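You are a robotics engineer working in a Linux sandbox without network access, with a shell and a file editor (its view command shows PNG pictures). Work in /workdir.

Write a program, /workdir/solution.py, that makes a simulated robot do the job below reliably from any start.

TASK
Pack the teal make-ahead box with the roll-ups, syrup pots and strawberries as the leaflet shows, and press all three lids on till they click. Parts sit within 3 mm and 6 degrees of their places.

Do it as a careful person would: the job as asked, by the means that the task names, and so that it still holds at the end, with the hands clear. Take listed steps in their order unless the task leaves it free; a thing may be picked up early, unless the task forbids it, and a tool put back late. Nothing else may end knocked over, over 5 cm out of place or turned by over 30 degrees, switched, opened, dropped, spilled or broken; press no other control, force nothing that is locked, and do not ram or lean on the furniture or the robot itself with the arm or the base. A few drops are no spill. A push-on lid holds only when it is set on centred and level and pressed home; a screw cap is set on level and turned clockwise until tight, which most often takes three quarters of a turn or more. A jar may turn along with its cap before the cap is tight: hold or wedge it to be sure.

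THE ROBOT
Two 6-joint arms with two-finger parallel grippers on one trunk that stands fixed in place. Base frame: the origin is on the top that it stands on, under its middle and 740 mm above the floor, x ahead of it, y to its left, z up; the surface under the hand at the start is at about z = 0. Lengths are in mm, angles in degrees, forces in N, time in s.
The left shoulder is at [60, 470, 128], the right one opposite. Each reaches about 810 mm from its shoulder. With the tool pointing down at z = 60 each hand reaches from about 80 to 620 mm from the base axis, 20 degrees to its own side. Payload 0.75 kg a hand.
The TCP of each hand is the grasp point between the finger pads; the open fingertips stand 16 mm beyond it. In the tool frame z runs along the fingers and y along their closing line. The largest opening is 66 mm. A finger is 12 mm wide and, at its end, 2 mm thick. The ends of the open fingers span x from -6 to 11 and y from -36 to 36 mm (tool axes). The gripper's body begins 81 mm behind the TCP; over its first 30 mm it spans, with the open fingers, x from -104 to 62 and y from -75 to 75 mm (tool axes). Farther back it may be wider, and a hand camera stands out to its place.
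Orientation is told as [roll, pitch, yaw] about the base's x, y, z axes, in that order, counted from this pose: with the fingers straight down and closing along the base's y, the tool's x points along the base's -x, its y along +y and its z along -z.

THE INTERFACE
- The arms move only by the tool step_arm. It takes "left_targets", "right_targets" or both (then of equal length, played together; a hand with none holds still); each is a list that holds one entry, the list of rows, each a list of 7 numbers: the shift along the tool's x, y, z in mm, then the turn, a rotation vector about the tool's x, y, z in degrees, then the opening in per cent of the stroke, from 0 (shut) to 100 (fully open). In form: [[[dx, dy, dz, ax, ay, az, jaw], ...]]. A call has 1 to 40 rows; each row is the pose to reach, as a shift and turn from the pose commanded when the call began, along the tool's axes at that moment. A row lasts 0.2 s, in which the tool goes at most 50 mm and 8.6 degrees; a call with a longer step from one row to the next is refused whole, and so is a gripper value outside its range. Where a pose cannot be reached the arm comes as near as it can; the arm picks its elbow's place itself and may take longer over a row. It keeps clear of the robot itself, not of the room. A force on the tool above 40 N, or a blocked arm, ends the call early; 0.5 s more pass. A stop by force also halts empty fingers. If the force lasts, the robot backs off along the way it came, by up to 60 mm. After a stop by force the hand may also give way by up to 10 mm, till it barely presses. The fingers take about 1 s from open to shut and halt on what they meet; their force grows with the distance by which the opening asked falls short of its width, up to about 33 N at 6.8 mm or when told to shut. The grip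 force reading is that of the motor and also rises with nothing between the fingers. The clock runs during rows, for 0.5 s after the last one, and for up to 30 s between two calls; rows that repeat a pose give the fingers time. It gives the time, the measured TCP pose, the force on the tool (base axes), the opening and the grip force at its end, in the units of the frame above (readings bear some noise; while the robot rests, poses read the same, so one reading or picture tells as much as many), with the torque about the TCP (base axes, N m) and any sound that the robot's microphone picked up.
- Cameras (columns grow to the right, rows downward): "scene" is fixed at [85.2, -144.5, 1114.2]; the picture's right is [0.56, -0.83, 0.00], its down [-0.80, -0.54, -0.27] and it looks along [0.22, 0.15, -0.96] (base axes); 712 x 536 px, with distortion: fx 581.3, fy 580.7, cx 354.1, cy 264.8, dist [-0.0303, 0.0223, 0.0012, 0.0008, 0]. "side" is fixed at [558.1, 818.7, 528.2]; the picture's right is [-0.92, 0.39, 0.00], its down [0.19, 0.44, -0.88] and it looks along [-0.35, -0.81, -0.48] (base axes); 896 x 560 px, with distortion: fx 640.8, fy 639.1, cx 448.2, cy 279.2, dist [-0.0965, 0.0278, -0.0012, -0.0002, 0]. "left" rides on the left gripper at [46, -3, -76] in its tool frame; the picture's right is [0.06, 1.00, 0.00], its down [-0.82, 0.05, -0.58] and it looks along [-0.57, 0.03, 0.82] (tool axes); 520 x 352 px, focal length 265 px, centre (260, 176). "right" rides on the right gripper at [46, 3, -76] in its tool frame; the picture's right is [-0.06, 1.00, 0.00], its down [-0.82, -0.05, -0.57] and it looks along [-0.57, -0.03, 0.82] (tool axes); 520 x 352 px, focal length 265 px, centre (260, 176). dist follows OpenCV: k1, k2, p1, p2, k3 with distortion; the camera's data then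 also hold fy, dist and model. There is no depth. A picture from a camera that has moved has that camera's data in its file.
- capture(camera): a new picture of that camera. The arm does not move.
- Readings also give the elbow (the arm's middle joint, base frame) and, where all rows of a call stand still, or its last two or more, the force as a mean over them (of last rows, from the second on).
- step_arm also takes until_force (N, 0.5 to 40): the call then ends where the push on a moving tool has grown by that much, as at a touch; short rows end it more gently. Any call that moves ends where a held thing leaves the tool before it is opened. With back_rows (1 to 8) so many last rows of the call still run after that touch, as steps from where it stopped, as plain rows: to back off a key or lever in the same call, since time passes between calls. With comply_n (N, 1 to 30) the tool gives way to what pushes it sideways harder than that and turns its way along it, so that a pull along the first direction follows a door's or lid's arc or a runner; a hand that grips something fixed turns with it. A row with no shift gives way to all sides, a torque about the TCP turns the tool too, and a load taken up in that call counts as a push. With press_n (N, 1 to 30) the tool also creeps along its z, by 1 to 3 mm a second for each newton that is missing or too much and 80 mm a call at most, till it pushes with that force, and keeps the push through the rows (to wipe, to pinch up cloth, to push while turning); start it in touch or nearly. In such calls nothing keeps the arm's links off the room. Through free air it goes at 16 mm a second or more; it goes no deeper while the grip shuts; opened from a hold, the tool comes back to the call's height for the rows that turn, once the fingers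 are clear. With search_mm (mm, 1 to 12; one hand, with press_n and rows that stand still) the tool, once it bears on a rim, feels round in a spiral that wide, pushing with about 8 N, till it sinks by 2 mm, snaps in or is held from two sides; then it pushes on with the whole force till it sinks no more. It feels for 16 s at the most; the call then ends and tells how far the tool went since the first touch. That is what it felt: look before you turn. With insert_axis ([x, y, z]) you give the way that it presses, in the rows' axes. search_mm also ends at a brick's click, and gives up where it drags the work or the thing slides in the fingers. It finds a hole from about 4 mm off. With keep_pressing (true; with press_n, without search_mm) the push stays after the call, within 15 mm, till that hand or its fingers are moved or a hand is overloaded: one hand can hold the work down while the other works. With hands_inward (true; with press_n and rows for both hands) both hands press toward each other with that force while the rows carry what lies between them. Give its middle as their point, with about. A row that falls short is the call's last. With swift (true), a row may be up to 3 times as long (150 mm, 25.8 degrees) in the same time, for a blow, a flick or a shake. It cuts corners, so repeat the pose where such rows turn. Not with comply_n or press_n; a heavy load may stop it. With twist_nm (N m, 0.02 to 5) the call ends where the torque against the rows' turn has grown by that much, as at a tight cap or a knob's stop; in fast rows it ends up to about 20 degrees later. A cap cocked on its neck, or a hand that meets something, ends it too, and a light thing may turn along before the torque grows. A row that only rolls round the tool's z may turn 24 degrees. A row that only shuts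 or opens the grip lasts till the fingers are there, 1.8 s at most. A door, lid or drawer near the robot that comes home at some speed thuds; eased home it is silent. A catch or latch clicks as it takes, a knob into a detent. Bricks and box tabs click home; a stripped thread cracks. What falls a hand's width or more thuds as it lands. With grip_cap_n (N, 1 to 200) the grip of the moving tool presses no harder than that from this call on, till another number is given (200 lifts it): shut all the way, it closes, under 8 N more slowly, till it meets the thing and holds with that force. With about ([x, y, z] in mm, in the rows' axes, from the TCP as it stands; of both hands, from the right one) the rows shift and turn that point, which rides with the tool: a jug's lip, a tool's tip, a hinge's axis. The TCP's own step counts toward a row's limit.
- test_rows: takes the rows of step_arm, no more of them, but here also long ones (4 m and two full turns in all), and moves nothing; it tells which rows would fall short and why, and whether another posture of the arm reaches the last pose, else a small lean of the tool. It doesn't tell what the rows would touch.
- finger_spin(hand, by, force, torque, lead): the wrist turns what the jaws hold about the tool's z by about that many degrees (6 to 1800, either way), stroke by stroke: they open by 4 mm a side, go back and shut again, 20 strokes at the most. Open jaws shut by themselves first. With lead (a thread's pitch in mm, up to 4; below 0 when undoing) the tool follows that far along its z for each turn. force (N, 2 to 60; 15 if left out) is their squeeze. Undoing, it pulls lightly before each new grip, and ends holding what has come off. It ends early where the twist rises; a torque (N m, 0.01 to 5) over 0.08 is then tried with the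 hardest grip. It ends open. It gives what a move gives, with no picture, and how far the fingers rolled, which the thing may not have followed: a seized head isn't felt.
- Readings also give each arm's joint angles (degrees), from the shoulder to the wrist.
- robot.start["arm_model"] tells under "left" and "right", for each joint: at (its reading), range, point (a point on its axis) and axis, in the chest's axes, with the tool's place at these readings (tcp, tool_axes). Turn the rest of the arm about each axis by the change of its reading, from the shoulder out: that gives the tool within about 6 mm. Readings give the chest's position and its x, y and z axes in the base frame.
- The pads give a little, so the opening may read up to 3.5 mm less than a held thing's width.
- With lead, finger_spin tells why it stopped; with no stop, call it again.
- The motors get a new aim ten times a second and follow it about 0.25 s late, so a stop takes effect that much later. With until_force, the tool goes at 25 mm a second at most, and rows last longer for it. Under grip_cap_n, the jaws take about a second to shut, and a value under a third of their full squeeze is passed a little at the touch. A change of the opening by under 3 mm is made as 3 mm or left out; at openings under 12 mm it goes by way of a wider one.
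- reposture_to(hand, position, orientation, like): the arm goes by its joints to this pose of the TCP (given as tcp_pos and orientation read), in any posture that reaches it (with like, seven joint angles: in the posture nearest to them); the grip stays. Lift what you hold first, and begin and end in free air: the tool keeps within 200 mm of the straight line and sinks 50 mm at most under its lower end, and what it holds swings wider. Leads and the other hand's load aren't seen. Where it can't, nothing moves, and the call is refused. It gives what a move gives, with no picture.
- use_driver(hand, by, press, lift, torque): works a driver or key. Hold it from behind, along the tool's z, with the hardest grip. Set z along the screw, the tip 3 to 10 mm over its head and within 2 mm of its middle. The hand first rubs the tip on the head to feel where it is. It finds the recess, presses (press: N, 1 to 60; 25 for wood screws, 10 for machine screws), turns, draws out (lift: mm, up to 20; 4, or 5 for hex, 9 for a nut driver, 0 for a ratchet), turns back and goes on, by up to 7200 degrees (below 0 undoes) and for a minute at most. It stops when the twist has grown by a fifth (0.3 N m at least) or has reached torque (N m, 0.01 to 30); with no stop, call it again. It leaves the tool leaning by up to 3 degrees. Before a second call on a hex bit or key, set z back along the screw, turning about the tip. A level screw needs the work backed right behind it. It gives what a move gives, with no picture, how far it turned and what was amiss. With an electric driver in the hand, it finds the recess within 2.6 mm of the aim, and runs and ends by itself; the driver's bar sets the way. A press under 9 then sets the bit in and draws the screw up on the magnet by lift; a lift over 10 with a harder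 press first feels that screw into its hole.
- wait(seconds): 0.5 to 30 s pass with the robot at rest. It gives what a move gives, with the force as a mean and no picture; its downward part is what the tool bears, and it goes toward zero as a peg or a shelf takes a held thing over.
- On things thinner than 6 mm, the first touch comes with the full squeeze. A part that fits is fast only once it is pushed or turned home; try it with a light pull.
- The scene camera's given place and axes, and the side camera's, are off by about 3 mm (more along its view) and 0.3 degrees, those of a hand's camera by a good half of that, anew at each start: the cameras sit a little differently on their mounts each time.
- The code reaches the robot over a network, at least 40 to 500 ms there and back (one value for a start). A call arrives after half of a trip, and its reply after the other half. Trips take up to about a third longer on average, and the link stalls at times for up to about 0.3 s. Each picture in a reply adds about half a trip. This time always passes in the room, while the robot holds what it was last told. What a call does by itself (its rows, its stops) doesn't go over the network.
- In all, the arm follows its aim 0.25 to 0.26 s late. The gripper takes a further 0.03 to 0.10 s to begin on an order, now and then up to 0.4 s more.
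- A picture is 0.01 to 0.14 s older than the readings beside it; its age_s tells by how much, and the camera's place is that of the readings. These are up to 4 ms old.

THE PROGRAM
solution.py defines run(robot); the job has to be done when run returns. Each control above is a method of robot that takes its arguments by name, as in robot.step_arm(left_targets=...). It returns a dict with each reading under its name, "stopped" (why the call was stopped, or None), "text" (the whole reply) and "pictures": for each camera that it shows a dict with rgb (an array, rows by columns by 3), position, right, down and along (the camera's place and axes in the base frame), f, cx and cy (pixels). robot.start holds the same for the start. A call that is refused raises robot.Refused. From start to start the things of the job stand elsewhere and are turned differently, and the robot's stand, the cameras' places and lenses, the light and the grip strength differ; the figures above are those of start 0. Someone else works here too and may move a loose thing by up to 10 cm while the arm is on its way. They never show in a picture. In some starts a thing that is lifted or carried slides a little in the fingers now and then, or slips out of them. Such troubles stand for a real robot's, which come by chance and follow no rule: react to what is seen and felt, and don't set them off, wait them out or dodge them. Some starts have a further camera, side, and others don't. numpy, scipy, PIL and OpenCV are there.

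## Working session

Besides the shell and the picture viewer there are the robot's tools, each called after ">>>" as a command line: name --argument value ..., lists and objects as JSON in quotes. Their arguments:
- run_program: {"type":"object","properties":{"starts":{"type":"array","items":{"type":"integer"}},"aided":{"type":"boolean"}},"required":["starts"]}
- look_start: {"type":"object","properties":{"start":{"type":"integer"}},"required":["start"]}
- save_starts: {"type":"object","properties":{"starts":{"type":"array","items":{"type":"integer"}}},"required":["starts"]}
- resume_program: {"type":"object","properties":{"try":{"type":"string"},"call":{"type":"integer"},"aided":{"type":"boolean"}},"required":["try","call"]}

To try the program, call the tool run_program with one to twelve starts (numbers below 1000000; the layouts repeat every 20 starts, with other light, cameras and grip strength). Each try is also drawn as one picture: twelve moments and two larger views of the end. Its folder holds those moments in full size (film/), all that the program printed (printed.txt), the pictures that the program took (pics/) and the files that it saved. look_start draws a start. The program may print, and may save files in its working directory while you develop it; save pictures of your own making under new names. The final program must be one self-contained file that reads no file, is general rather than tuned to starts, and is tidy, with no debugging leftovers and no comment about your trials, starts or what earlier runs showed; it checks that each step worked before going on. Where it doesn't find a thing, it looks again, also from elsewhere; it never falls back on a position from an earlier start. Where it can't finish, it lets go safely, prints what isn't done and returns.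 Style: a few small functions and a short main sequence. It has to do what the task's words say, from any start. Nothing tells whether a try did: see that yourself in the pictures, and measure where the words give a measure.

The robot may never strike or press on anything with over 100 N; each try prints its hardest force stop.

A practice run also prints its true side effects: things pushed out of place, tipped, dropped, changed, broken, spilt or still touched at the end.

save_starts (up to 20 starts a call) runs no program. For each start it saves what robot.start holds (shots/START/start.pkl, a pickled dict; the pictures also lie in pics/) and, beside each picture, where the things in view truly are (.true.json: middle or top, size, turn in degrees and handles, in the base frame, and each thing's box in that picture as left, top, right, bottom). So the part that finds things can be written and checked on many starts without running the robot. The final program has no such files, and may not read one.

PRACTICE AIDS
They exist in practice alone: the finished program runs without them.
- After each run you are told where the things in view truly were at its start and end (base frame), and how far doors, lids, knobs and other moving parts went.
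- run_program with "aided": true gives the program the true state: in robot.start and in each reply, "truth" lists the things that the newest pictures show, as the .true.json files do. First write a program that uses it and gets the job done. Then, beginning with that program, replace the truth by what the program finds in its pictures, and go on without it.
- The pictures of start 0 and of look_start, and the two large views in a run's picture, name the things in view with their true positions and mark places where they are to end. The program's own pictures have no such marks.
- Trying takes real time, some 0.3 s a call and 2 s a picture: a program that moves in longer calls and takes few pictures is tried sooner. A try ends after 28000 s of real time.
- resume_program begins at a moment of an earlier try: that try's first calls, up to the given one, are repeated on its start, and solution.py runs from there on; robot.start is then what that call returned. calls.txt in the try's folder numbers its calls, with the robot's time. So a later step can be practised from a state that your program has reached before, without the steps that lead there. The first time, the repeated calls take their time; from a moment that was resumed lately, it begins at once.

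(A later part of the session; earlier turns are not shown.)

```bash
cd /workdir && wc -l dev/src/*.py && cat dev/src/a_*.py dev/src/b_*.py
```

```text
  169 dev/src/a_geometry.py
  187 dev/src/b_vision.py
  192 dev/src/c_parts.py
   69 dev/src/d_belief.py
  223 dev/src/e_arm.py
  181 dev/src/f_room.py
  389 dev/src/g_job.py
 1410 total
"""Packs the make-ahead box as its leaflet shows and presses the three lids on.

The scene camera finds the things; the hand cameras measure them by matching
outlines of known shapes. The same pictures calibrate the arms, whose motor
readings are some degrees off. Lengths are in mm, angles in degrees.
"""
from collections import namedtuple
from dataclasses import dataclass
from functools import lru_cache
from itertools import product

import cv2
import numpy as np
from numpy.linalg import inv, norm
from scipy import ndimage
from scipy.linalg import block_diag
from scipy.spatial import ConvexHull
from scipy.spatial.transform import Rotation


# ---------------------------------------------------------------- geometry

def pose(place=(0, 0, 0), turn=(0, 0, 0)):
    """A 4 x 4 pose from a place and a rotation vector."""
    T = np.eye(4)
    T[:3, :3] = cv2.Rodrigues(np.radians(np.asarray(turn, float)))[0]
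    T[:3, 3] = place
    return T


def level(x=0, y=0, z=0, yaw=0):
    return pose((x, y, z), (0, 0, yaw))


def twist(T):
    """The place and the rotation vector of a pose, as six numbers."""
    return np.r_[T[:3, 3], Rotation.from_matrix(T[:3, :3]).as_rotvec(degrees=True)]


def nudged(T, step):
    return T @ pose(step[:3], step[3:])


DOWN = pose(turn=(0, 180, 0))


def raised(T, height):
    return level(z=height) @ T


def adjoint(T):
    """Turns small steps of the frame T into steps of the frame that T is told in."""
    R = T[:3, :3]
    return np.block([[R, np.radians(np.cross(T[:3, 3], R, axisb=0, axisc=0))], [0 * R, R]])


def heading(T):
    return np.degrees(np.arctan2(T[1, 0], T[0, 0]))


def upright(T, z=None):
    """The level pose with the same place and heading, or else at this height."""
    return level(T[0, 3], T[1, 3], T[2, 3] if z is None else z, heading(T))


def apart(A, B):
    """The distance between two poses, seen from above."""
    return norm(A[:2, 3] - B[:2, 3])


def wrap(angle, period=360):
    return (angle + period / 2) % period - period / 2


def carried(T, points):
    return np.asarray(points, float) @ T[:3, :3].T + T[:3, 3]


def variances(*spreads):
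    return np.diag(np.square(np.array(spreads, float)))


def block(xs, ys, zs):
    return np.array([(x, y, z) for x in xs for y in ys for z in zs], float)


def lathe(profile, sides=32):
    """The corners of a round solid from its (radius, height) profile."""
    a = np.arange(sides) * 2 * np.pi / sides
    return np.vstack([np.c_[r * np.cos(a), r * np.sin(a), np.full(sides, z)] for r, z in profile])


def rounded(x, y, radius, profile, steps=3):
    """Copies of an (outset, height) profile round a rectangle with round corners."""
    out, z = np.array(profile, float).T
    loop = []
    for k, (sx, sy) in enumerate([(1, 1), (-1, 1), (-1, -1), (1, -1)]):
        for a in (k + np.linspace(0, 1, steps + 1)) * np.pi / 2:
            loop.append(np.c_[sx * (x - radius) + (radius + out) * np.cos(a),
                              sy * (y - radius) + (radius + out) * np.sin(a), z])
    return loop


def wall(loop):
    """The convex pieces between neighbouring profiles of a closed loop."""
    return [np.r_[a, b] for a, b in zip(loop, loop[1:] + loop[:1]) if norm(a - b) > 1e-6]


class Shape:
    """A union of convex solids, with sample points along its edges."""

    def __init__(self, solids, spacing=3.0):
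        hulls = [ConvexHull(points) for points in solids]
        self.corners = [h.points[h.vertices] for h in hulls]
        self.planes = [np.unique(h.equations.round(5), axis=0) for h in hulls]
        every = np.vstack(self.corners)
        self.bounds = block(*zip(every.min(0), every.max(0)))
        samples = []
        for k, hull in enumerate(hulls):
            rows = self._edge_samples(hull, spacing)
            for planes in self.planes[:k] + self.planes[k + 1:]:
                rows = rows[(rows[:, :3] @ planes[:, :3].T + planes[:, 3]).max(1) > 0.02]
            samples.append(rows)
        samples = np.vstack(samples)
        self.points, self.along, self.face_a, self.face_b = np.split(samples[:, :12], 4, axis=1)
        self.length = samples[:, 12]
        self.sharp = (self.face_a * self.face_b).sum(1) < 0.6

    @staticmethod
    def _edge_samples(hull, spacing):
        rows, normals = [], hull.equations[:, :3]
        for i, triangle in enumerate(hull.simplices):
            for corner, j in enumerate(hull.neighbors[i]):
                if j > i and normals[i] @ normals[j] < 0.9999:
                    a, b = hull.points[np.delete(triangle, corner)]
                    size = norm(b - a)
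                    n = max(1, round(size / spacing))
                    rows += [[*(a + (b - a) * (m + 0.5) / n), *(b - a) / size,
                              *normals[i], *normals[j], size / n] for m in range(n)]
        return np.array(rows)

    @staticmethod
    def _near(seen, rays, grow):
        """Which rays pass through the rectangle round these points of a camera's frame."""
        if seen[:, 2].min() < 5:
            return np.full(len(rays), seen[:, 2].max() > 5)
        flat, margin = seen[:, :2] / seen[:, 2:], (2 * abs(grow) + 0.1) / seen[:, 2].min()
        return ((rays[:, :2] > flat.min(0) - margin) & (rays[:, :2] < flat.max(0) + margin)).all(1)

    def depth(self, T, rays, grow=0.0):
        """How deep the rays (x, y, 1) of a camera go before they meet the shape at T."""
        depth, back = np.full(len(rays), np.inf), inv(T)
        if not self._near(carried(T, self.bounds), rays, grow).any():
            return depth
        origin, ways = back[:3, 3], rays @ back[:3, :3].T
        for corners, planes in zip(self.corners, self.planes):
            near = self._near(carried(T, corners), rays, grow)
            if near.any():
                slope = ways[near] @ planes[:, :3].T + 1e-12
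                t = -(planes[:, :3] @ origin + planes[:, 3] - grow) / slope
                enter, leave = np.where(slope < 0, t, 0).max(1), np.where(slope > 0, t, np.inf).min(1)
                depth[near] = np.minimum(depth[near], np.where(enter < leave, enter, np.inf))
        return depth

    def gap(self, points):
        """About how far the nearest of these points is from the shape, up to 15; negative inside."""
        low, high = self.bounds[0] - 15, self.bounds[-1] + 15
        points = points[((points > low) & (points < high)).all(1)]
        return min((points @ planes[:, :3].T + planes[:, 3]).max(1).min(initial=15) for planes in self.planes)


# ---------------------------------------------------------------- pictures

WOOD = np.array([190, 152, 110])
WOOD_RANGE = ((18, 46), (0.25, 0.58), (60, 252))


def in_range(image, bounds):
    """From 0 to 1: whether colours lie within soft bounds of hue, saturation and value."""
    hsv = cv2.cvtColor(image.astype(np.float32), cv2.COLOR_RGB2HSV)
    hsv[..., 0] = (hsv[..., 0] + 60) % 360 - 60
    low, high = np.array(bounds, float).T
    return np.clip(np.minimum(hsv - low, high - hsv) / (4, 0.12, 50) + 0.5, 0, 1).prod(-1)


class View:
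    """A picture without distortion."""

    def __init__(self, picture):
        rgb = picture["rgb"]
        self.focal = picture["f"]
        self.centre = np.array([picture["cx"], picture["cy"]]) - 0.5
        if picture.get("dist") is not None:
            u, v = self.centre
            given = np.array([[self.focal, 0, u], [0, picture["fy"], v], [0, 0, 1]])
            ideal = np.array([[self.focal, 0, u], [0, self.focal, v], [0, 0, 1]])
            rgb = cv2.undistort(rgb, given, np.array(picture["dist"], float), None, ideal)
        self.image = cv2.GaussianBlur(rgb.astype(np.float32), (0, 0), 0.6)
        self.size = np.array(rgb.shape[1::-1])
        turn = Rotation.from_matrix(np.c_[picture["right"], picture["down"], picture["along"]])
        self.told_pose = pose(picture["position"], turn.as_rotvec(degrees=True))

    def pixels(self, points):
        return points[..., :2] / points[..., 2:] * self.focal + self.centre

    def rays(self, pixels):
        return np.c_[(pixels - self.centre) / self.focal, np.ones(len(pixels))]

    def holds(self, pixels):
        return ((pixels > 3) & (pixels < self.size - 4)).all(-1)

    def colours(self, pixels):
        return cv2.remap(self.image, pixels.astype(np.float32), None, cv2.INTER_LINEAR,
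                         borderMode=cv2.BORDER_REPLICATE)

    def likeness(self, bounds):
        """How well each pixel lies in a colour range, with the table top as a white card."""
        wood = in_range(self.image, WOOD_RANGE) > 0.5
        gain = WOOD / np.median(self.image[wood], axis=0) if wood.mean() > 0.03 else 1
        return in_range(self.image * gain, bounds)


class Outline:
    """The edges of a shape that a view shows, given the shape's pose T in the camera."""

    def __init__(self, view, shape, T, covers=()):
        points, turn = carried(T, shape.points), T[:3, :3]
        front_a = (shape.face_a @ turn.T * points).sum(1) < 0
        front_b = (shape.face_b @ turn.T * points).sum(1) < 0
        drawn = np.where(shape.sharp, front_a | front_b, front_a ^ front_b)
        i = np.flatnonzero(drawn & (points[:, 2] > 20))
        i = i[view.holds(view.pixels(points[i]))]
        for cover, place, grow in [*covers, (shape, T, -0.1)]:
            i = i[cover.depth(place, points[i] / points[i, 2:], grow) > points[i, 2] - 0.3]
        points, self.index = points[i], i
        self.pixels, self.play = view.pixels(points), 0.3 * view.focal / points[:, 2]
        step = view.pixels(points + 0.1 * shape.along[i] @ turn.T) - self.pixels + 1e-9
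        self.tangent = step / norm(step, axis=1, keepdims=True)
        self.normal = self.tangent @ [[0, 1], [-1, 0]]
        inside = [np.isfinite(shape.depth(T, view.rays(self.pixels + s * self.normal))) for s in (0.6, -0.6)]
        self.normal[inside[0]] *= -1
        self.outer = inside[0] != inside[1]
        self.weight = np.minimum(10 * norm(step, axis=1) * shape.length[i], 6) * np.where(self.outer, 1, 0.3)
        pull = np.c_[self.normal, -(self.normal * points[:, :2]).sum(1) / points[:, 2]]
        pull = pull * view.focal / points[:, 2:] @ turn
        self.slopes = np.c_[pull, np.radians(np.cross(shape.points[i], pull))]

    def evidence(self, view, tint, reach):
        """Where edges cross each sample's normal, and how much each looks like the shape's."""
        steps = np.arange(-2 * reach - 6, 2 * reach + 7) / 2
        line = self.pixels[:, None] + steps[:, None] * self.normal[:, None]
        strips = [view.colours(line + s * self.tangent[:, None]) for s in (-1, 0, 1)]
        colour = sum(strips) / 3
        scale = ndimage.uniform_filter1d(colour.mean(2), 9, axis=1) + 40
        change = norm(np.roll(colour, -1, 1) - np.roll(colour, 1, 1), axis=2) / scale
        sideways = norm(strips[2] - strips[0], axis=2) / scale / 2
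        before, after = np.roll(change, 1, 1), np.roll(change, -1, 1)
        peak = (change > before) & (change >= after) & (abs(steps) <= reach)
        offset = steps + peak * 0.25 * (before - after) / np.minimum(before - 2 * change + after, -1e-6)
        hue = tint(colour)
        drop = np.clip(np.roll(hue, 4, 1) - np.roll(hue, -4, 1), -0.2, 0.8)
        likeness = np.where(self.outer[:, None], 0.2 + drop, 0.6)
        return offset, peak * likeness * change ** 2 / (change ** 2 + 4 * sideways ** 2 + 0.04 ** 2)


def best_guess(outline, strength, doubt, reach):
    """The step of pose, among those that the doubt allows, that lays most samples on edges."""
    random = np.random.default_rng(0)
    rows, middle = np.arange(len(strength))[:, None], strength.shape[1] // 2
    mean, spread, firmness = np.zeros(6), doubt, inv(doubt)
    for blur in np.geomspace(max(reach / 5, 1.5), 0.8, 6):
        field = np.minimum(ndimage.gaussian_filter1d(strength, 2 * blur, axis=1) * 5 * blur, 1)
        guesses = random.multivariate_normal(mean, spread, 600, check_valid="ignore")
        columns = np.clip(np.rint(2 * outline.slopes @ guesses.T).astype(int) + middle, 0, 2 * middle)
        score = 0.1 * outline.weight @ field[rows, columns] - 0.5 * (guesses @ firmness * guesses).sum(1)
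        best = guesses[np.argsort(score)[-30:]]
        mean, spread = best[-8:].mean(0), 1.5 * np.cov(best.T)
    return mean


Fit = namedtuple("Fit", "pose information pull share score length surprise")


def match(view, shape, tint, T, doubt, covers=()):
    """Lays a shape on its edges, starting from T with the covariance doubt.

    Gives the pose, the information and the pull that the edges have on it, and how much
    they confirm of the silhouette (share) and of the whole length of edges in view (score);
    None if little is in view.
    """
    expected, firmness = T, inv(doubt)
    for stage in range(4):
        outline = Outline(view, shape, T, covers)
        if outline.weight.sum() < 25:
            return None
        J = outline.slopes
        if stage == 0:
            reach = int(np.clip(3 * np.sqrt(np.percentile((J @ doubt * J).sum(1), 80)), 3, 60))
            T = nudged(T, best_guess(outline, outline.evidence(view, tint, reach)[1], doubt, reach))
            continue
        offset, strength = outline.evidence(view, tint, 7)
        step, so_far = np.zeros(6), twist(inv(expected) @ T)
        for blur in np.geomspace(2.5 / stage, 0.6, 6):
            miss, width = offset - (J @ step)[:, None], np.hypot(blur, outline.play)
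            vote = strength * np.exp(-0.5 * (miss / width[:, None]) ** 2)
            total = vote.sum(1)
            weight = outline.weight * total / (total + 0.15) / (15 * width ** 2)
            information = J.T @ (J * weight[:, None])
            pull = J.T @ (weight * (vote * miss).sum(1) / (total + 1e-9))
            step += np.linalg.solve(information + firmness, pull - firmness @ (so_far + step))
        T = nudged(T, step)
    confirmed = np.minimum(total / np.where(outline.outer, 0.6, 0.45), 1)
    share, score = (np.average(confirmed, weights=outline.weight * k + 1e-6) for k in (outline.outer, 1))
    shift = twist(inv(expected) @ T)
    return Fit(T, information, firmness @ shift, share, score, outline.weight.sum(), shift @ firmness @ shift)


CELL = 2.5
TABLE = np.stack(np.meshgrid(np.arange(-40, 600, CELL), np.arange(-620, 660, CELL), indexing="ij"), -1)


def footprint(solids, yaw):
    """A pattern that is positive under the solids and negative round them."""
    corners = [carried(level(yaw=yaw), solid)[:, 1::-1] / CELL for solid in solids]
    half = int(abs(np.vstack(corners)).max()) + 7

    def filled(groups):
        mask = np.zeros((2 * half + 1, 2 * half + 1), np.uint8)
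        for points in groups:
            cv2.fillConvexPoly(mask, cv2.convexHull(np.rint((points + half) * 8).astype(np.int32)), 1, shift=3)
        return mask

    inside, distance = filled(corners), ndimage.distance_transform_edt(1 - filled([np.vstack(corners)]))
    round_it = (distance > 1) & (distance < 5)
    return (inside / inside.sum() - round_it / round_it.sum()).astype(np.float32)


def likely_places(view, camera, kind):
    """Where a kind of thing stands out in its colour: (x, y, yaw), the likeliest first."""
    solids = kind.solids[:kind.coloured]
    corners = np.vstack(solids)
    layers = np.dstack([kind.tint(view.image), view.likeness(kind.colour)]).astype(np.float32)
    plan = np.zeros(TABLE.shape, np.float32)
    for z in np.linspace(corners[:, 2].min(), corners[:, 2].max(), 5)[2:] + 3 - kind.bottom:
        seen = carried(inv(camera), np.dstack([TABLE, np.full(TABLE.shape[:2], z)]))
        pixels = view.pixels(np.maximum(seen, (-np.inf, -np.inf, 1))).astype(np.float32)
        plan += cv2.remap(layers, pixels, None, cv2.INTER_LINEAR, borderMode=cv2.BORDER_REPLICATE) / 3
    plan[..., 1] *= view.holds(pixels) & (TABLE[..., 0] < 540)
    yaws = [0] if len(kind.turns) > 2 else np.arange(0, 180, np.degrees(5 / abs(corners[:, :2]).max()))
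    patterns = [footprint(solids, yaw) for yaw in yaws]
    scores = np.array([cv2.filter2D(plan.sum(-1), -1, pattern) * cv2.filter2D(plan[..., 1], -1, pattern.clip(0))
                       for pattern in patterns])
    best, room = scores.max(0), max(13, int(np.ptp(corners[:, :2], axis=0).min() / CELL))
    peaks = np.argwhere((best == ndimage.maximum_filter(best, room)) & (best > 0.04))
    peaks = sorted(map(tuple, peaks), key=lambda cell: -best[cell])[:kind.count + 6]
    return [(*TABLE[i, j], yaws[scores[:, i, j].argmax()] + twin) for i, j in peaks for twin in kind.twins]
```

```bash
cd /workdir && cat dev/src/c_*.py dev/src/d_*.py
```

```text
# ---------------------------------------------------------------- the parts
# A part's origin is the middle of its underside, a roll-up's is on its axis.
# The box's x points to its pot end.

SIGNS = (-1, 1)
TRAY_FLOOR = 4.3


def box_solids():
    solids = wall(rounded(114.8, 93, 6.8, [(-3.2, 0), (0, 3.2), (0, 55.2), (-0.8, 56), (-2.2, 56),
                                           (-3, 55.2), (-3, 0.5)]))
    ring = wall(rounded(21.65, 21.65, 21.65, [(0, 1), (0, 10.9), (-2.15, 10.9), (-2.15, 1)], 4))
    for s in SIGNS:
        solids += [block((17, 58), (s * y - 1.43, s * y + 1.43), (1, 13)) for y in (20.55, 73.55)]
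        solids += [block((56.6, 59.4), (s * 19.4, s * 74.7), (1, 13.01))]
        solids += [block((9 + k * 2.6, 9 + k * 5.45), (s * 83.3, s * 91), (1, 42.5)) for k in SIGNS]
        solids += [block((106, 113), (s * 2.6, s * 5.45), (1, 42.5))]
        solids += [piece + (83.5, s * 47, 0) for piece in ring]
    return solids + [block((-112.3, 112.3), (-90.5, 90.5), (0.6, 3))]


def divider_solids(half, ribs):
    plate = np.r_[block((4.7 - half, half - 4.7), (-2, 2), [0]), block((-half, half), (-2, 2), (4.7, 46))]
    return [plate] + [block((s * 2.6, s * 5.5), (-6, 6), (0.2, 38.5)) for s in SIGNS if ribs]


def rack_solids():
    solids = [block((-54, 54), (-86, 86), (0, 3)), block((-29.8, 29.8), (-1.8, 1.8), (1, 40))]
    for s in SIGNS:
        for k in SIGNS:
            solids += [block((s * 50.9, s * 53.9), (k * 12, k * 79), (1, 12))]
            solids += [block((s * 31.2, s * 36.9), (k * y - 1.85, k * y + 1.85), (1, 15))
                       for y in (10.5, 41.65, 48.6, 79.7)]
    return solids


def roll_solids():
    profile = [(10.7, -47.6), (12.8, -44.8), (12.8, 44.8), (10.7, 47.6)]
    return [lathe(profile)[:, [2, 0, 1]]]


def pot_solids():
    collar = rounded(21.4, 21.4, 21.4, [(0, 26.5), (0, 33), (-1.9, 33), (-1.9, 26.5)], 6)
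    return [lathe([(18.3, 0), (19.4, 26.6)])] + wall(collar)


def berry_solids():
    profile = [(7.4, -18.5), (11.1, -17.5), (15.1, -12), (16.6, -5), (15.4, 2), (13.2, 9), (9.7, 16),
               (5.6, 22), (1.5, 23.6)]
    lying = level(-0.5, -0.3, 14.2, -7) @ pose(turn=(0, 24.2, 0))
    return [carried(lying, lathe(profile, 24)[:, [2, 0, 1]])]


def handle_solids():
    return [np.vstack(rounded(34.8, 7.8, 2, [(0, 12), (0, 25.3), (-1.7, 27)], 2))]


def tray_solids():
    rim = [(-1, 0), (0, 3), (0, 9.5), (-1, 10.5), (-2.5, 10.5), (-3.5, 9.5), (-4, 0.2)]
    return wall(rounded(160, 155, 14, rim)) + [np.vstack(rounded(158, 153, 12, [(0, 0.1), (0, TRAY_FLOOR)]))]


def both_fingers(finger, opening):
    return [(np.array(finger) + (0, opening / 2, 0)) * (1, s, 1) for s in SIGNS]


PAD = (3, 0, 16)          # the middle of the fingertips, in the tool's frame
FINGER_OUTLINE = [(8.75, 0, 16), (-1.5, 0, 16), (23.2, 36.7, -60), (-29.85, 7.9, -62)]
FINGER = np.r_[block((-1.5, 8.75), (0, 1.5), [16]), block((-18, 18), (1, 18.5), [-24]),
               block((-28, 29), (2.5, 26), [-48]), block((-22, 22), (3, 26), [-78])]
HAND = [block((-22, 22), (-75, 75), (-105, -78.5)), block((-35, 25), (-30, 30), (-240, -100)),
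        block((-104, -30), (-32, 32), (-150, -101))]
CAMERA = block((30, 70), (-24, 24), (-100, -62))
HAND_SKIN = Shape(HAND + [CAMERA], 25).points


@lru_cache
def hand_shape(opening):
    return Shape(both_fingers(FINGER, opening) + HAND + [CAMERA], 5)


def contrast(more, less, gain):
    """A tint that tells how much the colour channels 'more' outweigh the channels 'less'."""
    def tint(colours):
        a, b = colours[..., more].mean(-1), colours[..., less].mean(-1)
        return gain * (a - b) / (a + b + 20)
    return tint


def teal(colours):
    return np.clip(contrast([1, 2], [0], 5)(colours), -0.1, 1)


def white(colours):
    return np.log(colours.min(-1) + 20)


def syrupy(colours):
    return white(colours) + 1.2 * RED(colours)


def golden(colours):
    red, green, blue = np.moveaxis(colours, -1, 0)
    hue = (green - blue) / (abs(red - blue) + 3) + 0.3 * blue / (red + 5)
    return np.clip(np.minimum(WARM(colours), 7.5 * (hue - 0.45)), -0.3, 2)


def yellow(colours):
    red, green, blue = np.moveaxis(colours, -1, 0)
    return np.clip(4 * np.minimum(2 * green - red - blue, red - blue) / (green + 20), -0.1, 2.5)


def black(colours):
    return np.clip((110 - colours.max(-1)) / 50, 0, 1)


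WARM, COOL, RED = contrast([0], [2], 2.5), contrast([2], [0], 4), contrast([0], [1], 2.5)
TEAL_RANGE = ((160, 200), (0.36, 2), (20, 999))
WHITE_RANGE = ((-99, 999), (-1, 0.36), (105, 999))
ROUND, HALVES = range(0, 360, 15), (0, 180)


@dataclass(eq=False)
class Kind:
    """A kind of thing: how it looks, and how it is held."""

    name: str
    count: int
    solids: list
    tint: object              # a function of colour that falls across its silhouette
    colour: tuple             # bounds of hue, saturation and value
    coloured: int = 1         # so many of the first solids show that colour
    clear: tuple = ()         # further solids, which are milky and show no sure outline
    turns: tuple = HALVES     # the turns about z that leave it the same
    twins: tuple = (0,)       # the turns at which it looks much alike
    holds: tuple = ()         # x, y, z where the fingers may close on it, and the yaw of their closing line from y
    past: float = 0           # how far the fingertips go past that point
    width: float = 0          # between the fingers
    squeeze: float = 200      # N
    leans: tuple = ((0, 0),)  # how the tool may lean, sideways and backward
    soft: bool = False        # it flattens in the grip
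    swing: tuple = (0.5, 6, 0.5)    # how far it is apt to turn between the fingers, in the tool's axes
    axes: tuple = (0, 2)      # those of its axes whose direction can be seen

    def __post_init__(self):
        self.shape = Shape(self.solids)
        self.body = Shape([*self.solids, *self.clear]) if self.clear else self.shape
        self.bottom, self.top = self.body.bounds[[0, -1], 2]

    def doubt(self, shift, rise, tilt):
        """A covariance of its pose, with a yaw that moves its ends about as far as the shift."""
        yaw = 0 if self.turns is ROUND else np.degrees(0.8 * shift / abs(self.shape.bounds[:, :2]).max())
        return variances(shift, shift, rise, tilt, tilt, yaw + 0.1)

    def grips(self):
        """The poses in which the tool can hold it, apart from those that its symmetry gives."""
        spins = HALVES if len(self.turns) == 1 else [0]
        return [level(*hold) @ level(yaw=spin) @ pose(turn=(*lean, 0)) @ DOWN
                @ pose((-PAD[0], 0, self.past - PAD[2]))
                for hold, spin, lean in product(self.holds, spins, self.leans)]

    def fills(self, opening):
        """Whether fingers that have shut to this opening hold it."""
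        return max(1.5, self.width - 8) < opening < self.width + 3


TRAY = Kind("tray", 2, tray_solids(), COOL, ((-99, 999), (-1, 0.35), (35, 999)), coloured=16, twins=(0, 90))
BOX = Kind("box", 1, box_solids(), teal, TEAL_RANGE, coloured=16, turns=(0,), twins=HALVES,
           holds=[(-113.3, 0, 42, 90), (-14, 91.5, 42), (-14, -91.5, 42)], past=12, width=3, swing=(3, 3, 1))
LID = Kind("box lid", 1, handle_solids(), teal, TEAL_RANGE,
           clear=[block((-118.5, 118.5), (-96.5, 96.5), (0, 12))],
           holds=[(0, 0, 21)], past=4, width=15.6)
RACK = Kind("rack", 1, rack_solids(), WARM, ((17, 31), (0.5, 2), (90, 999)),
            holds=[(0, 0, 30)], past=10, width=3.6)
LONG = Kind("long divider", 1, divider_solids(88.5, True), white, WHITE_RANGE,
            holds=[(0, 0, 32)], past=6, width=12)
SHORT = Kind("short divider", 1, divider_solids(50, False), white, WHITE_RANGE,
             holds=[(0, 0, 37)], past=10, width=4)
ROLL = Kind("roll-up", 4, roll_solids(), golden, ((27, 40), (0.56, 2), (40, 999)), axes=(0,),
            holds=[(0, 0, 0)], past=5, width=25.6, squeeze=4, soft=True,
            leans=[(lean, 0) for lean in (0, -11, 11, -17, 17)])
CAP = Kind("pot lid", 2, [lathe([(24.1, 0), (24.1, 10.5)])], yellow, ((39, 62), (0.52, 2), (60, 999)),
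           turns=ROUND, axes=(2,), holds=[(0, 0, 6)], past=3.5, width=48, squeeze=8,
           leans=[(0, lean) for lean in (0, 12, 24)])
BERRY = Kind("strawberry", 2, berry_solids(), RED, ((-15, 12), (0.5, 2), (30, 999)),
             turns=(0,), twins=range(0, 360, 30), axes=(0,),
             holds=[(0, 0, 11, 90)], past=4.5, width=43, squeeze=5, swing=(1, 0, 1))
POT = Kind("syrup pot", 2, pot_solids(), syrupy, ((10, 29), (0.45, 2), (40, 210)), turns=ROUND, axes=(2,),
           holds=[(0, 0, 29.5)], past=7, width=42, squeeze=8)
KINDS = [TRAY, BOX, LID, RACK, ROLL, CAP, BERRY, LONG, SHORT, POT]


# ---------------------------------------------------------------- what is where

class Belief:
    """A Kalman filter over the poses of cameras and things and the errors of the arms."""

    def __init__(self):
        self.links, self.doubt = [], np.zeros((0, 0))

    def add(self, link, doubt):
        self.links.append(link)
        self.doubt = block_diag(self.doubt, doubt)
        return slice(len(self.doubt) - len(doubt), len(self.doubt))

    def between(self, camera, thing):
        """The thing's pose in the camera, its slopes in the filter's state, and its covariance."""
        place = thing.place()
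        J = thing.slopes(place) - camera.slopes(place)
        T = inv(camera.place()) @ place
        shake = adjoint(inv(T)) @ variances(0.2, 0.2, 0.3, 0.05, 0.05, 0.05) @ adjoint(inv(T)).T
        misfit = variances(*[norm(T[:3, 3]) / 1200] * 3, 0.1, 0.1, 0.1)
        return T, J, J @ self.doubt @ J.T + shake + misfit

    def update(self, camera, thing, fit):
        so_far = np.zeros(len(self.doubt))
        for _ in range(3):
            T, J, spread = self.between(camera, thing)
            gain = self.doubt @ J.T @ inv(np.eye(6) + fit.information @ spread)
            total = gain @ (fit.information @ (twist(inv(T) @ fit.pose) + J @ so_far) + fit.pull)
            for link in self.links:
                link.correct((total - so_far)[link.span])
            so_far = total
        self.doubt -= gain @ fit.information @ J @ self.doubt
        self.doubt = (self.doubt + self.doubt.T) / 2


class Link:
    """A frame with an uncertain pose, fixed in the room or riding on a parent link."""

    def __init__(self, belief, T, doubt, parent=None):
        self.belief, self.pose, self.parent = belief, T, parent
        self.span = belief.add(self, doubt)

    def place(self):
        return self.parent.place() @ self.pose if self.parent else self.pose

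    def ancestors(self):
        return [self.parent, *self.parent.ancestors()] if self.parent else []

    def own_slopes(self):
        return np.eye(6)

    def slopes(self, frame):
        """How a frame that rides on this link moves with the filter's state."""
        J = self.parent.slopes(frame) if self.parent else np.zeros((6, len(self.belief.doubt)))
        J[:, self.span] = adjoint(inv(frame) @ self.place()) @ self.own_slopes()
        return J

    def correct(self, step):
        self.pose = nudged(self.pose, step)

    def loosen(self, doubt):
        self.belief.doubt[self.span, self.span] += doubt

    def restart(self, T, doubt, parent=None):
        self.pose, self.parent = T, parent
        self.belief.doubt[self.span] = self.belief.doubt[:, self.span] = 0
        self.loosen(doubt)
```

```bash
cd /workdir && cat dev/src/e_*.py dev/src/f_*.py
```

```text
# ---------------------------------------------------------------- the arms

SHOULDERS = {"left": (60, 470, 128), "right": (60, -470, 128)}
JOINTS = [((0, 0, 0), 2), ((0, 0, 0), 1), ((59.55, 0, 300), 1),
          ((0, 0, 200), 2), ((0, 0, 100), 1), ((0, 0, 104.8), 2)]
MASSES = [(0.8, (0, 0, 0)), (0.8, (20, 0, 210)), (0.32, (0, 0, 105)),
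          (0.41, (0, 0, 50)), (0.12, (0, 0, 45)), (0.8, (10, 0, 0))]
WRIST = 199.8             # from the wrist's middle to the TCP
STROKE = 66


class Setback(Exception):
    """A step went wrong and may be tried again."""


class Stuck(Exception):
    """The job cannot go on."""


def joint_frames(side, angles):
    """The frames of the six joints, and last that of the tool."""
    frames = [pose(SHOULDERS[side])]
    for angle, (offset, axis) in zip(angles, JOINTS):
        frames.append(frames[-1] @ pose(offset, np.eye(3)[axis] * angle))
    return frames[1:] + [frames[-1] @ pose((0, 0, 95))]


def wrist_of(side, tool):
    return tool[:3, 3] - WRIST * tool[:3, 2] - SHOULDERS[side]


def joint_angles(side, tool):
    wrist = wrist_of(side, tool)
    upper, fore, crank = np.hypot(59.55, 300), 300, np.arctan2(59.55, 300)
    bend = np.arccos(np.clip((wrist @ wrist - upper ** 2 - fore ** 2) / (2 * upper * fore), -1, 1))
    waist = np.arctan2(wrist[1], wrist[0])
    shoulder = (np.arctan2(norm(wrist[:2]), wrist[2]) - crank
                - np.arctan2(fore * np.sin(bend), upper + fore * np.cos(bend)))
    forearm = Rotation.from_euler("ZY", [waist, shoulder + bend + crank]).as_matrix()
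    hand = Rotation.from_matrix(forearm.T @ tool[:3, :3]).as_euler("ZYZ")
    return np.degrees([waist, shoulder, bend + crank, *hand])


def gravity_torques(frames):
    centres = np.array([carried(frame, centre) for frame, (_, centre) in zip(frames, MASSES)])
    weights = np.outer([mass for mass, _ in MASSES], (0, 0, -9.81e-3))
    return np.array([frames[j][:3, axis] @ np.cross(centres[j:] - frames[j][:3, 3], weights[j:]).sum(0)
                     for j, (_, axis) in enumerate(JOINTS)])


class Arm(Link):
    """An arm whose link is its tool's true pose.

    Its errors are six joint offsets, three joints' sag under gravity and its base's shift.
    It commands each joint ahead of its goal by what friction will hold back.
    """

    def __init__(self, robot, side, belief):
        self.robot, self.side = robot, side
        self.errors = np.r_[np.zeros(6), -0.06, -0.08, -0.2, np.zeros(3)]
        super().__init__(belief, None, variances(1.5, 1.5, 1.5, 3, 2, 2.5, 0.05, 0.08, 0.2, 2, 1.5, 1.8))
        self.read(robot.start)
        self.mount = inv(self.read_pose) @ View(robot.start["pictures"][side]).told_pose
        self.aim, self.jaw, self.clicked = self.read_pose, STROKE, False
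        self.way = np.zeros(6)                      # how each joint turned last, from -1 to 1
        self.friction = np.array([0.08, 0.25, 0.45, 0.18, 0.2, 0.16])
        self.lag_doubt = np.array([variances(1, s) for s in (0.04, 0.25, 0.15, 0.05, 0.06, 0.05)])

    def read(self, reply):
        turn = Rotation.from_euler("xyz", reply[self.side + "_orientation"], degrees=True)
        self.opening = reply[self.side + "_opening"]
        self.take_reading(pose(reply[self.side + "_tcp_pos"], turn.as_rotvec(degrees=True)) @ DOWN)

    def take_reading(self, tool):
        self.read_pose, self.angles = tool, joint_angles(self.side, tool)
        self.torques = gravity_torques(joint_frames(self.side, self.angles))
        self.correct(0)

    def bias(self, torques):
        return self.errors[:6] + np.r_[0, self.errors[6:9], 0, 0] * torques

    def correct(self, step):
        self.errors = self.errors + step
        self.frames = joint_frames(self.side, self.angles + self.bias(self.torques))
        self.pose = pose(self.errors[9:]) @ self.frames[-1]

    def own_slopes(self):
        back = inv(self.frames[-1])
        turns = np.array([adjoint(back @ frame)[:, 3 + axis]
                          for frame, (_, axis) in zip(self.frames, JOINTS)]).T
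        return np.c_[turns, (turns * self.torques)[:, 1:4], adjoint(back)[:, :3]]

    def readings_for(self, tool):
        """The joint readings at which the tool truly has this pose, and the torques there."""
        angles = joint_angles(self.side, pose(-self.errors[9:]) @ tool)
        torques = gravity_torques(joint_frames(self.side, angles))
        return angles - self.bias(torques), torques

    def strain(self, tool):
        """Grows as a pose comes nearer to the arm's limits, the trunk or a side wall; 1 is too near."""
        angles = self.readings_for(tool)[0]
        frames, shoulder = joint_frames(self.side, angles), SHOULDERS[self.side]
        knuckles = carried(frames[-1], block((-28, 28), (-58, 58), [-50]))
        return max((norm(wrist_of(self.side, tool)) - 400) / 200,
                   (170 - norm((knuckles - shoulder)[:, :2], axis=1).min()) / 66,
                   (105 - norm(carried(tool, HAND_SKIN)[:, :2], axis=1).min()) / 50,
                   (abs(carried(frames[1], (0, 0, 300))[1]) - abs(shoulder[1])) / 110,
                   (angles[4] - 60) / 62, abs(angles[3]) / 150, abs(angles[5]) / 168)

    def lead(self, torques):
        sag = np.array([0, 0.45 - 0.15 * torques[1], -0.3, 0, 0, 0])
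        return sag + self.way * (self.friction + [0, 0.08 * abs(torques[1]), 0, 0, 0, 0])

    def learn_lag(self, travel):
        """After a free move: corrects the friction and what the robot is taken to aim at."""
        aimed = joint_angles(self.side, self.aim)
        for j, miss in enumerate(aimed - self.angles - self.lead(self.torques)):
            doubt, slopes = self.lag_doubt[j], np.array([1, self.way[j]])
            doubt[0, 0] += 0.08 ** 2 + (0.3 * min(travel / 200, 1)) ** 2 + 25 * (abs(miss) > 1.2)
            gain = doubt @ slopes / (slopes @ doubt @ slopes + 0.13 ** 2)
            doubt -= np.outer(gain, slopes @ doubt)
            aimed[j] -= gain[0] * miss
            self.friction[j] += gain[1] * miss
        self.aim = joint_frames(self.side, aimed)[-1]

    def route(self, goals, pace):
        """Tool poses through the goals, with the wrist swinging round the shoulder and rolling the way it can."""
        here, poses = self.pose, []
        for goal in goals:
            spin = wrap(heading(goal) - heading(here))
            a, b = joint_angles(self.side, here), joint_angles(self.side, goal)
            spin += 360 * np.round(((b[0] - b[5]) - (a[0] - a[5]) - spin) / 360)
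            lean = twist(inv(level(yaw=spin) @ here) @ goal)[3:]
            shift = goal[:3, 3] - here[:3, 3]
            first, last = (complex(*wrist_of(self.side, T)[:2]) for T in (here, goal))
            n = int(max(norm(shift) / pace, (abs(spin) + norm(lean)) / 6)) + 1
            for part in np.arange(1, n + 1) / n:
                between = level(yaw=spin * part) @ here @ pose(turn=lean * part)
                between[2, 3] = here[2, 3] + shift[2] * part
                wrist = first * (last / first) ** part
                between[:2, 3] += (wrist.real, wrist.imag) - wrist_of(self.side, between)[:2]
                poses.append(between)
            here = goal
        return poses

    def send(self, aims, **options):
        """Commands these poses one after the other, in as many calls as it takes."""
        steps = []
        for last, aim in zip([self.aim] + aims, aims):
            step = twist(inv(last) @ aim)
            n = int(max(norm(step[:3]) / 48, norm(step[3:]) / 8.3)) + 1
            steps += [nudged(last, step * k / n) for k in range(1, n + 1)]
        for k in range(0, len(steps), 40):
            rows = [[*twist(inv(self.aim) @ aim).tolist(), 100 * self.jaw / STROKE] for aim in steps[k:k + 40]]
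            try:
                reply = self.robot.step_arm(**{self.side + "_targets": [rows]}, **options)
            except self.robot.Refused as reason:
                raise Setback(reason) from reason
            self.read(reply)
            self.clicked |= any(word in str(reply.get("heard")) for word in ("snap", "click"))
            self.aim = self.read_pose if reply["stopped"] else steps[k:k + 40][-1]
            if reply["stopped"]:
                self.lag_doubt[:, 0, 0] += 1
                raise Setback(reply["stopped"])

    def move(self, *goals, pace=30, touch=False, **options):
        """Takes the tool through these true poses; with touch, it may be held up on the way."""
        start, last, aims = self.pose, self.angles, []
        for tool in self.route(goals, pace):
            angles, torques = self.readings_for(tool)
            self.way, last = np.clip(self.way + (angles - last) / 0.1, -1, 1), angles
            aims.append(joint_frames(self.side, angles + self.lead(torques))[-1])
        self.send(aims + aims[-1:], **options)
        travel = norm(twist(inv(start) @ self.pose) * (1, 1, 1, 2, 2, 2))
        self.loosen(variances(*[0.02] * 6, 0, 0, 0, 0.1, 0.1, 0.1) * travel / 100)
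        if not touch:
            self.learn_lag(travel)

    def miss(self, goal):
        return self.pose[:3, 3] - goal[:3, 3]

    def settle(self, goal):
        """Creeps through free air to within a millimetre of a pose."""
        for _ in range(3):
            if norm(self.miss(goal)) > 1:
                self.move(goal, pace=3)

    def travel(self, goal, height=100, **options):
        """Goes to a pose, crossing the table no lower than this height."""
        z = max(height, min(self.pose[2, 3], goal[2, 3]))
        self.move(*[raised(T, z - T[2, 3]) for T in (self.pose, goal) if T[2, 3] < z - 3], goal, **options)
        if norm(self.miss(goal)) > 6:
            self.move(goal, **options)
        if norm(self.miss(goal)) > 10:
            raise Setback(f"the {self.side} hand falls short")

    def draw_back(self, distance):
        """Backs out of a contact along the tool's axis, and finds out what the robot then aims at."""
        self.send([self.aim @ pose((0, 0, -distance * part / 6)) for part in (1, 2, 3, 4, 5, 6, 6)])
        self.way[1:3] = -1
        self.learn_lag(300)

    def set_jaw(self, jaw, **options):
        self.jaw = float(np.clip(jaw, 0, STROKE))
        self.send([self.aim] * 2, **options)

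    def viewpoint(self, target, yaw, slant, distance):
        """The tool pose whose camera looks at a point along the heading yaw, slant off the plumb line."""
        camera = level(*target, yaw) @ pose(turn=(0, -slant, 0)) @ pose((0, 0, distance))
        return camera @ pose(turn=(0, 23, 0)) @ DOWN @ pose(-self.mount[:3, 3])

    def overview(self, target, swerve=0, slant=30, distance=320):
        """An easy viewpoint on a point, about this far round from the line from the shoulder to it."""
        x, y, _ = np.subtract(target, SHOULDERS[self.side])
        yaw = np.degrees(np.arctan2(y, x)) + swerve
        return min((self.viewpoint(target, yaw + more, slant, distance) for more in (0, -30, 30, -70, 70)),
                   key=lambda tool: max(self.strain(tool), 0.8))

    def park(self):
        out = np.sign(SHOULDERS[self.side][1])
        self.travel(level(250, 490 * out, 250, -50 * out) @ DOWN)


# ---------------------------------------------------------------- looking

Shot = namedtuple("Shot", "camera view hands")


class Thing(Link):
    def __init__(self, belief, kind):
        super().__init__(belief, level(300), np.zeros((6, 6)))
        self.kind, self.shape, self.known = kind, kind.shape, False
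        self.slacks = []          # covariances of what may befall it unseen, the likeliest first
        self.rough = False        # only the scene camera has told its place
        self.origin = None        # where it was taken from
        self.bound = []           # where it was being taken to
        self.spurned = []         # the tool poses that have failed to fetch it

    def rest(self, place, doubt, parent=None):
        """Takes it to stand free at about this place in the room."""
        self.restart(inv(parent.place()) @ place if parent else place, doubt, parent)
        self.shape, self.slacks = self.kind.shape, [self.kind.doubt(5, 0, 0)]
        if self.kind is not BOX and not parent:
            self.slacks.append(self.kind.doubt(5, 4, 5))

    def lose(self):
        self.rest(self.place(), np.zeros((6, 6)))
        self.known = False

    def span_z(self):
        """The heights of its lowest and its highest point."""
        heights = carried(self.place(), np.vstack(self.kind.body.corners))[:, 2]
        return heights.min(), heights.max()

    def covers(self, place):
        """Whether a place lies within its bounds, seen from above."""
        return (abs((inv(self.place()) @ place)[:2, 3]) < self.kind.body.bounds[-1, :2]).all()

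    def overlaps(self, place, other):
        """Whether at this place its middle would be within the bounds of a thing that cannot bear it."""
        bearers = [TRAY] + [BOX, RACK] * (self.origin is not None) + [POT] * (self.kind is CAP)
        if self in other.ancestors() or other.kind in bearers and other.kind is not self.kind:
            return False
        middle, bounds = carried(inv(other.place()) @ place, self.shape.bounds.mean(0)), other.kind.body.bounds
        return (abs(middle - bounds.mean(0)) < np.ptp(bounds, axis=0) / 2 + 5).all()

    def hold(self, arm, grip):
        """Takes it to be centred between the fingers, which have closed at about this grip."""
        kind, pinch = self.kind, adjoint(grip @ pose(PAD) @ level(z=-self.kind.past))
        off = twist(inv(arm.place()) @ self.place() @ grip) * (1, 0, 1, 0, 1, 0)
        doubt = variances(0.7, 0.2, 0.7, 0.4, 1, 0.3 if kind.squeeze > 10 else 1)
        self.restart(nudged(np.eye(4), off) @ inv(grip), pinch @ doubt @ pinch.T, arm)
        self.slacks = [pinch @ variances(3, 0.3, 3, *kind.swing) @ pinch.T]
        if kind.soft:
            flat, turn = (arm.opening + 0.5) / kind.width, grip[:3, :3]
            self.shape = Shape([solid @ turn * (1, flat, flat ** -0.5) @ turn.T for solid in kind.solids])


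class Room:
    """The robot, its cameras and the things round it."""

    def __init__(self, robot):
        self.robot, self.belief = robot, Belief()
        self.arms = {side: Arm(robot, side, self.belief) for side in SHOULDERS}
        self.cameras = {side: Link(self.belief, arm.mount, variances(2, 2, 2.5, 0.25, 0.25, 0.25), arm)
                        for side, arm in self.arms.items()}
        self.cameras["scene"] = Link(self.belief, View(robot.start["pictures"]["scene"]).told_pose,
                                     variances(0, 0, 10, 0, 0, 0))
        self.things = [Thing(self.belief, kind) for kind in KINDS for _ in range(kind.count)]
        self.box = next(thing for thing in self.things if thing.kind is BOX)

    def other(self, arm):
        return next(other for other in self.arms.values() if other is not arm)

    def load(self, arm):
        return next((thing for thing in self.things if thing.parent is arm), None)

    def clicked(self):
        return any(arm.clicked for arm in self.arms.values())

    def known(self, but=None):
        return [thing for thing in self.things if thing.known and thing is not but]

    def capture(self, name):
        view = View(self.robot.capture(camera=name)["pictures"][name])
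        if name in self.arms:
            self.arms[name].take_reading(view.told_pose @ inv(self.arms[name].mount))
        hands = [(arm, Shape(both_fingers(FINGER, arm.opening) + HAND, 100)) for arm in self.arms.values()]
        return Shot(self.cameras[name], view, hands)

    def calibrate_mount(self, side):
        """The open fingers show how a hand's camera sits on its mount."""
        arm, shot = self.arms[side], self.capture(side)
        fingers = Link(self.belief, np.eye(4), np.zeros((6, 6)), arm)
        T, _, doubt = self.belief.between(shot.camera, fingers)
        fit = match(shot.view, Shape(both_fingers(FINGER_OUTLINE, arm.opening)), black, T, doubt)
        if fit and fit.share > 0.6:
            self.belief.update(shot.camera, fingers, fit)

    def fit(self, shot, thing, slack=0):
        back = inv(shot.camera.place())
        covers = [(other.kind.body, back @ other.place(), 0.7) for other in self.known(but=thing)]
        covers += [(shape, back @ arm.place(), 1.0) for arm, shape in shot.hands]
        T, _, doubt = self.belief.between(shot.camera, thing)
        return match(shot.view, thing.shape, thing.kind.tint, T, doubt + slack, covers)

    def measure(self, shot, thing, slacks=()):
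        """True if a thing is seen, False if it is plainly missing, else None.

        It is taken to have moved within the first slack if that fits clearly better,
        and within a later one only if nothing else fits.
        """
        best, taken = self.fit(shot, thing), 0
        if best is None:
            return None
        seen = best.share > 0.5 and best.surprise < 20
        for slack in slacks:
            fit = self.fit(shot, thing, slack)
            margin = max(0.08, 20 / best.length) if best.surprise < 20 else -0.03
            if fit and fit.share > 0.62 and fit.score > max(0.5, best.score + margin):
                best, taken, seen = fit, slack, True
            if seen:
                break
        if not seen:
            return False if best.share < 0.35 else None
        thing.loosen(taken + thing.rough * thing.kind.doubt(30, 0, 0))
        thing.rough = False
        self.belief.update(shot.camera, thing, best)
        return True

    def look(self, name, *focus):
        """Measures what a camera sees and seeks the lost things in focus; tells what was seen."""
        shot, seen = self.capture(name), {}
        for thing in sorted(self.known(), key=lambda t: (t is not self.box, t in focus[-1:], t not in focus)):
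            if name in self.arms and thing.kind is not TRAY:
                seen[thing] = self.measure(shot, thing, thing.slacks if thing in focus else ())
        for kind in KINDS:
            lost = [thing for thing in focus if thing.kind is kind and not thing.known]
            places = likely_places(shot.view, shot.camera.place(), kind) if lost else []
            for thing in lost:
                seen[thing] = self.seek(shot, thing, places)
        return seen

    def standing(self, kind, x, y, yaw):
        """The pose of a thing that stands here on the table, a tray or the box."""
        floor = 0
        for other in self.known():
            if other.kind is TRAY and other.covers(level(x, y)):
                floor = TRAY_FLOOR
        if self.box.known and self.box.covers(level(x, y)):
            floor = 49 if kind is LID else 4
        return level(x, y, floor * (1.7 if kind is ROLL else 1) - kind.bottom, yaw)

    def clearance(self, shape, T, but):
        """How near a shape at T comes to the things in the room."""
        gaps = [15]
        for thing in self.known(but):
            body, there = thing.kind.body, inv(thing.place()) @ T
            if but not in thing.ancestors():
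                gaps += [body.gap(carried(there, shape.points)), shape.gap(carried(inv(there), body.points))]
        return min(gaps)

    def seek(self, shot, thing, places):
        """Tries a lost thing at these places and where it was bound, and keeps the place that fits best."""
        kind, last, found = thing.kind, thing.place(), []
        doubt = kind.doubt(5, 2.5 if kind is ROLL else 0.4, 0.2)
        for guess in [self.standing(kind, *place) for place in places] + thing.bound:
            thing.rest(guess, doubt)
            fit = self.fit(shot, thing)
            if fit and max(fit.share, fit.score) > 0.55:
                place = upright(shot.camera.place() @ fit.pose, guess[2, 3])
                if not any(thing.overlaps(place, other) for other in self.known()):
                    found.append((fit.score, place))
        if not found:
            thing.rest(last, doubt)
            return False
        place = max(found, key=lambda entry: entry[0])[1]
        thing.rest(place, doubt, self.box if self.box.known and self.box.covers(place) else None)
        thing.known, thing.rough = True, kind is not BOX
        if shot.camera.parent:
            self.measure(shot, thing)
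        return True
```

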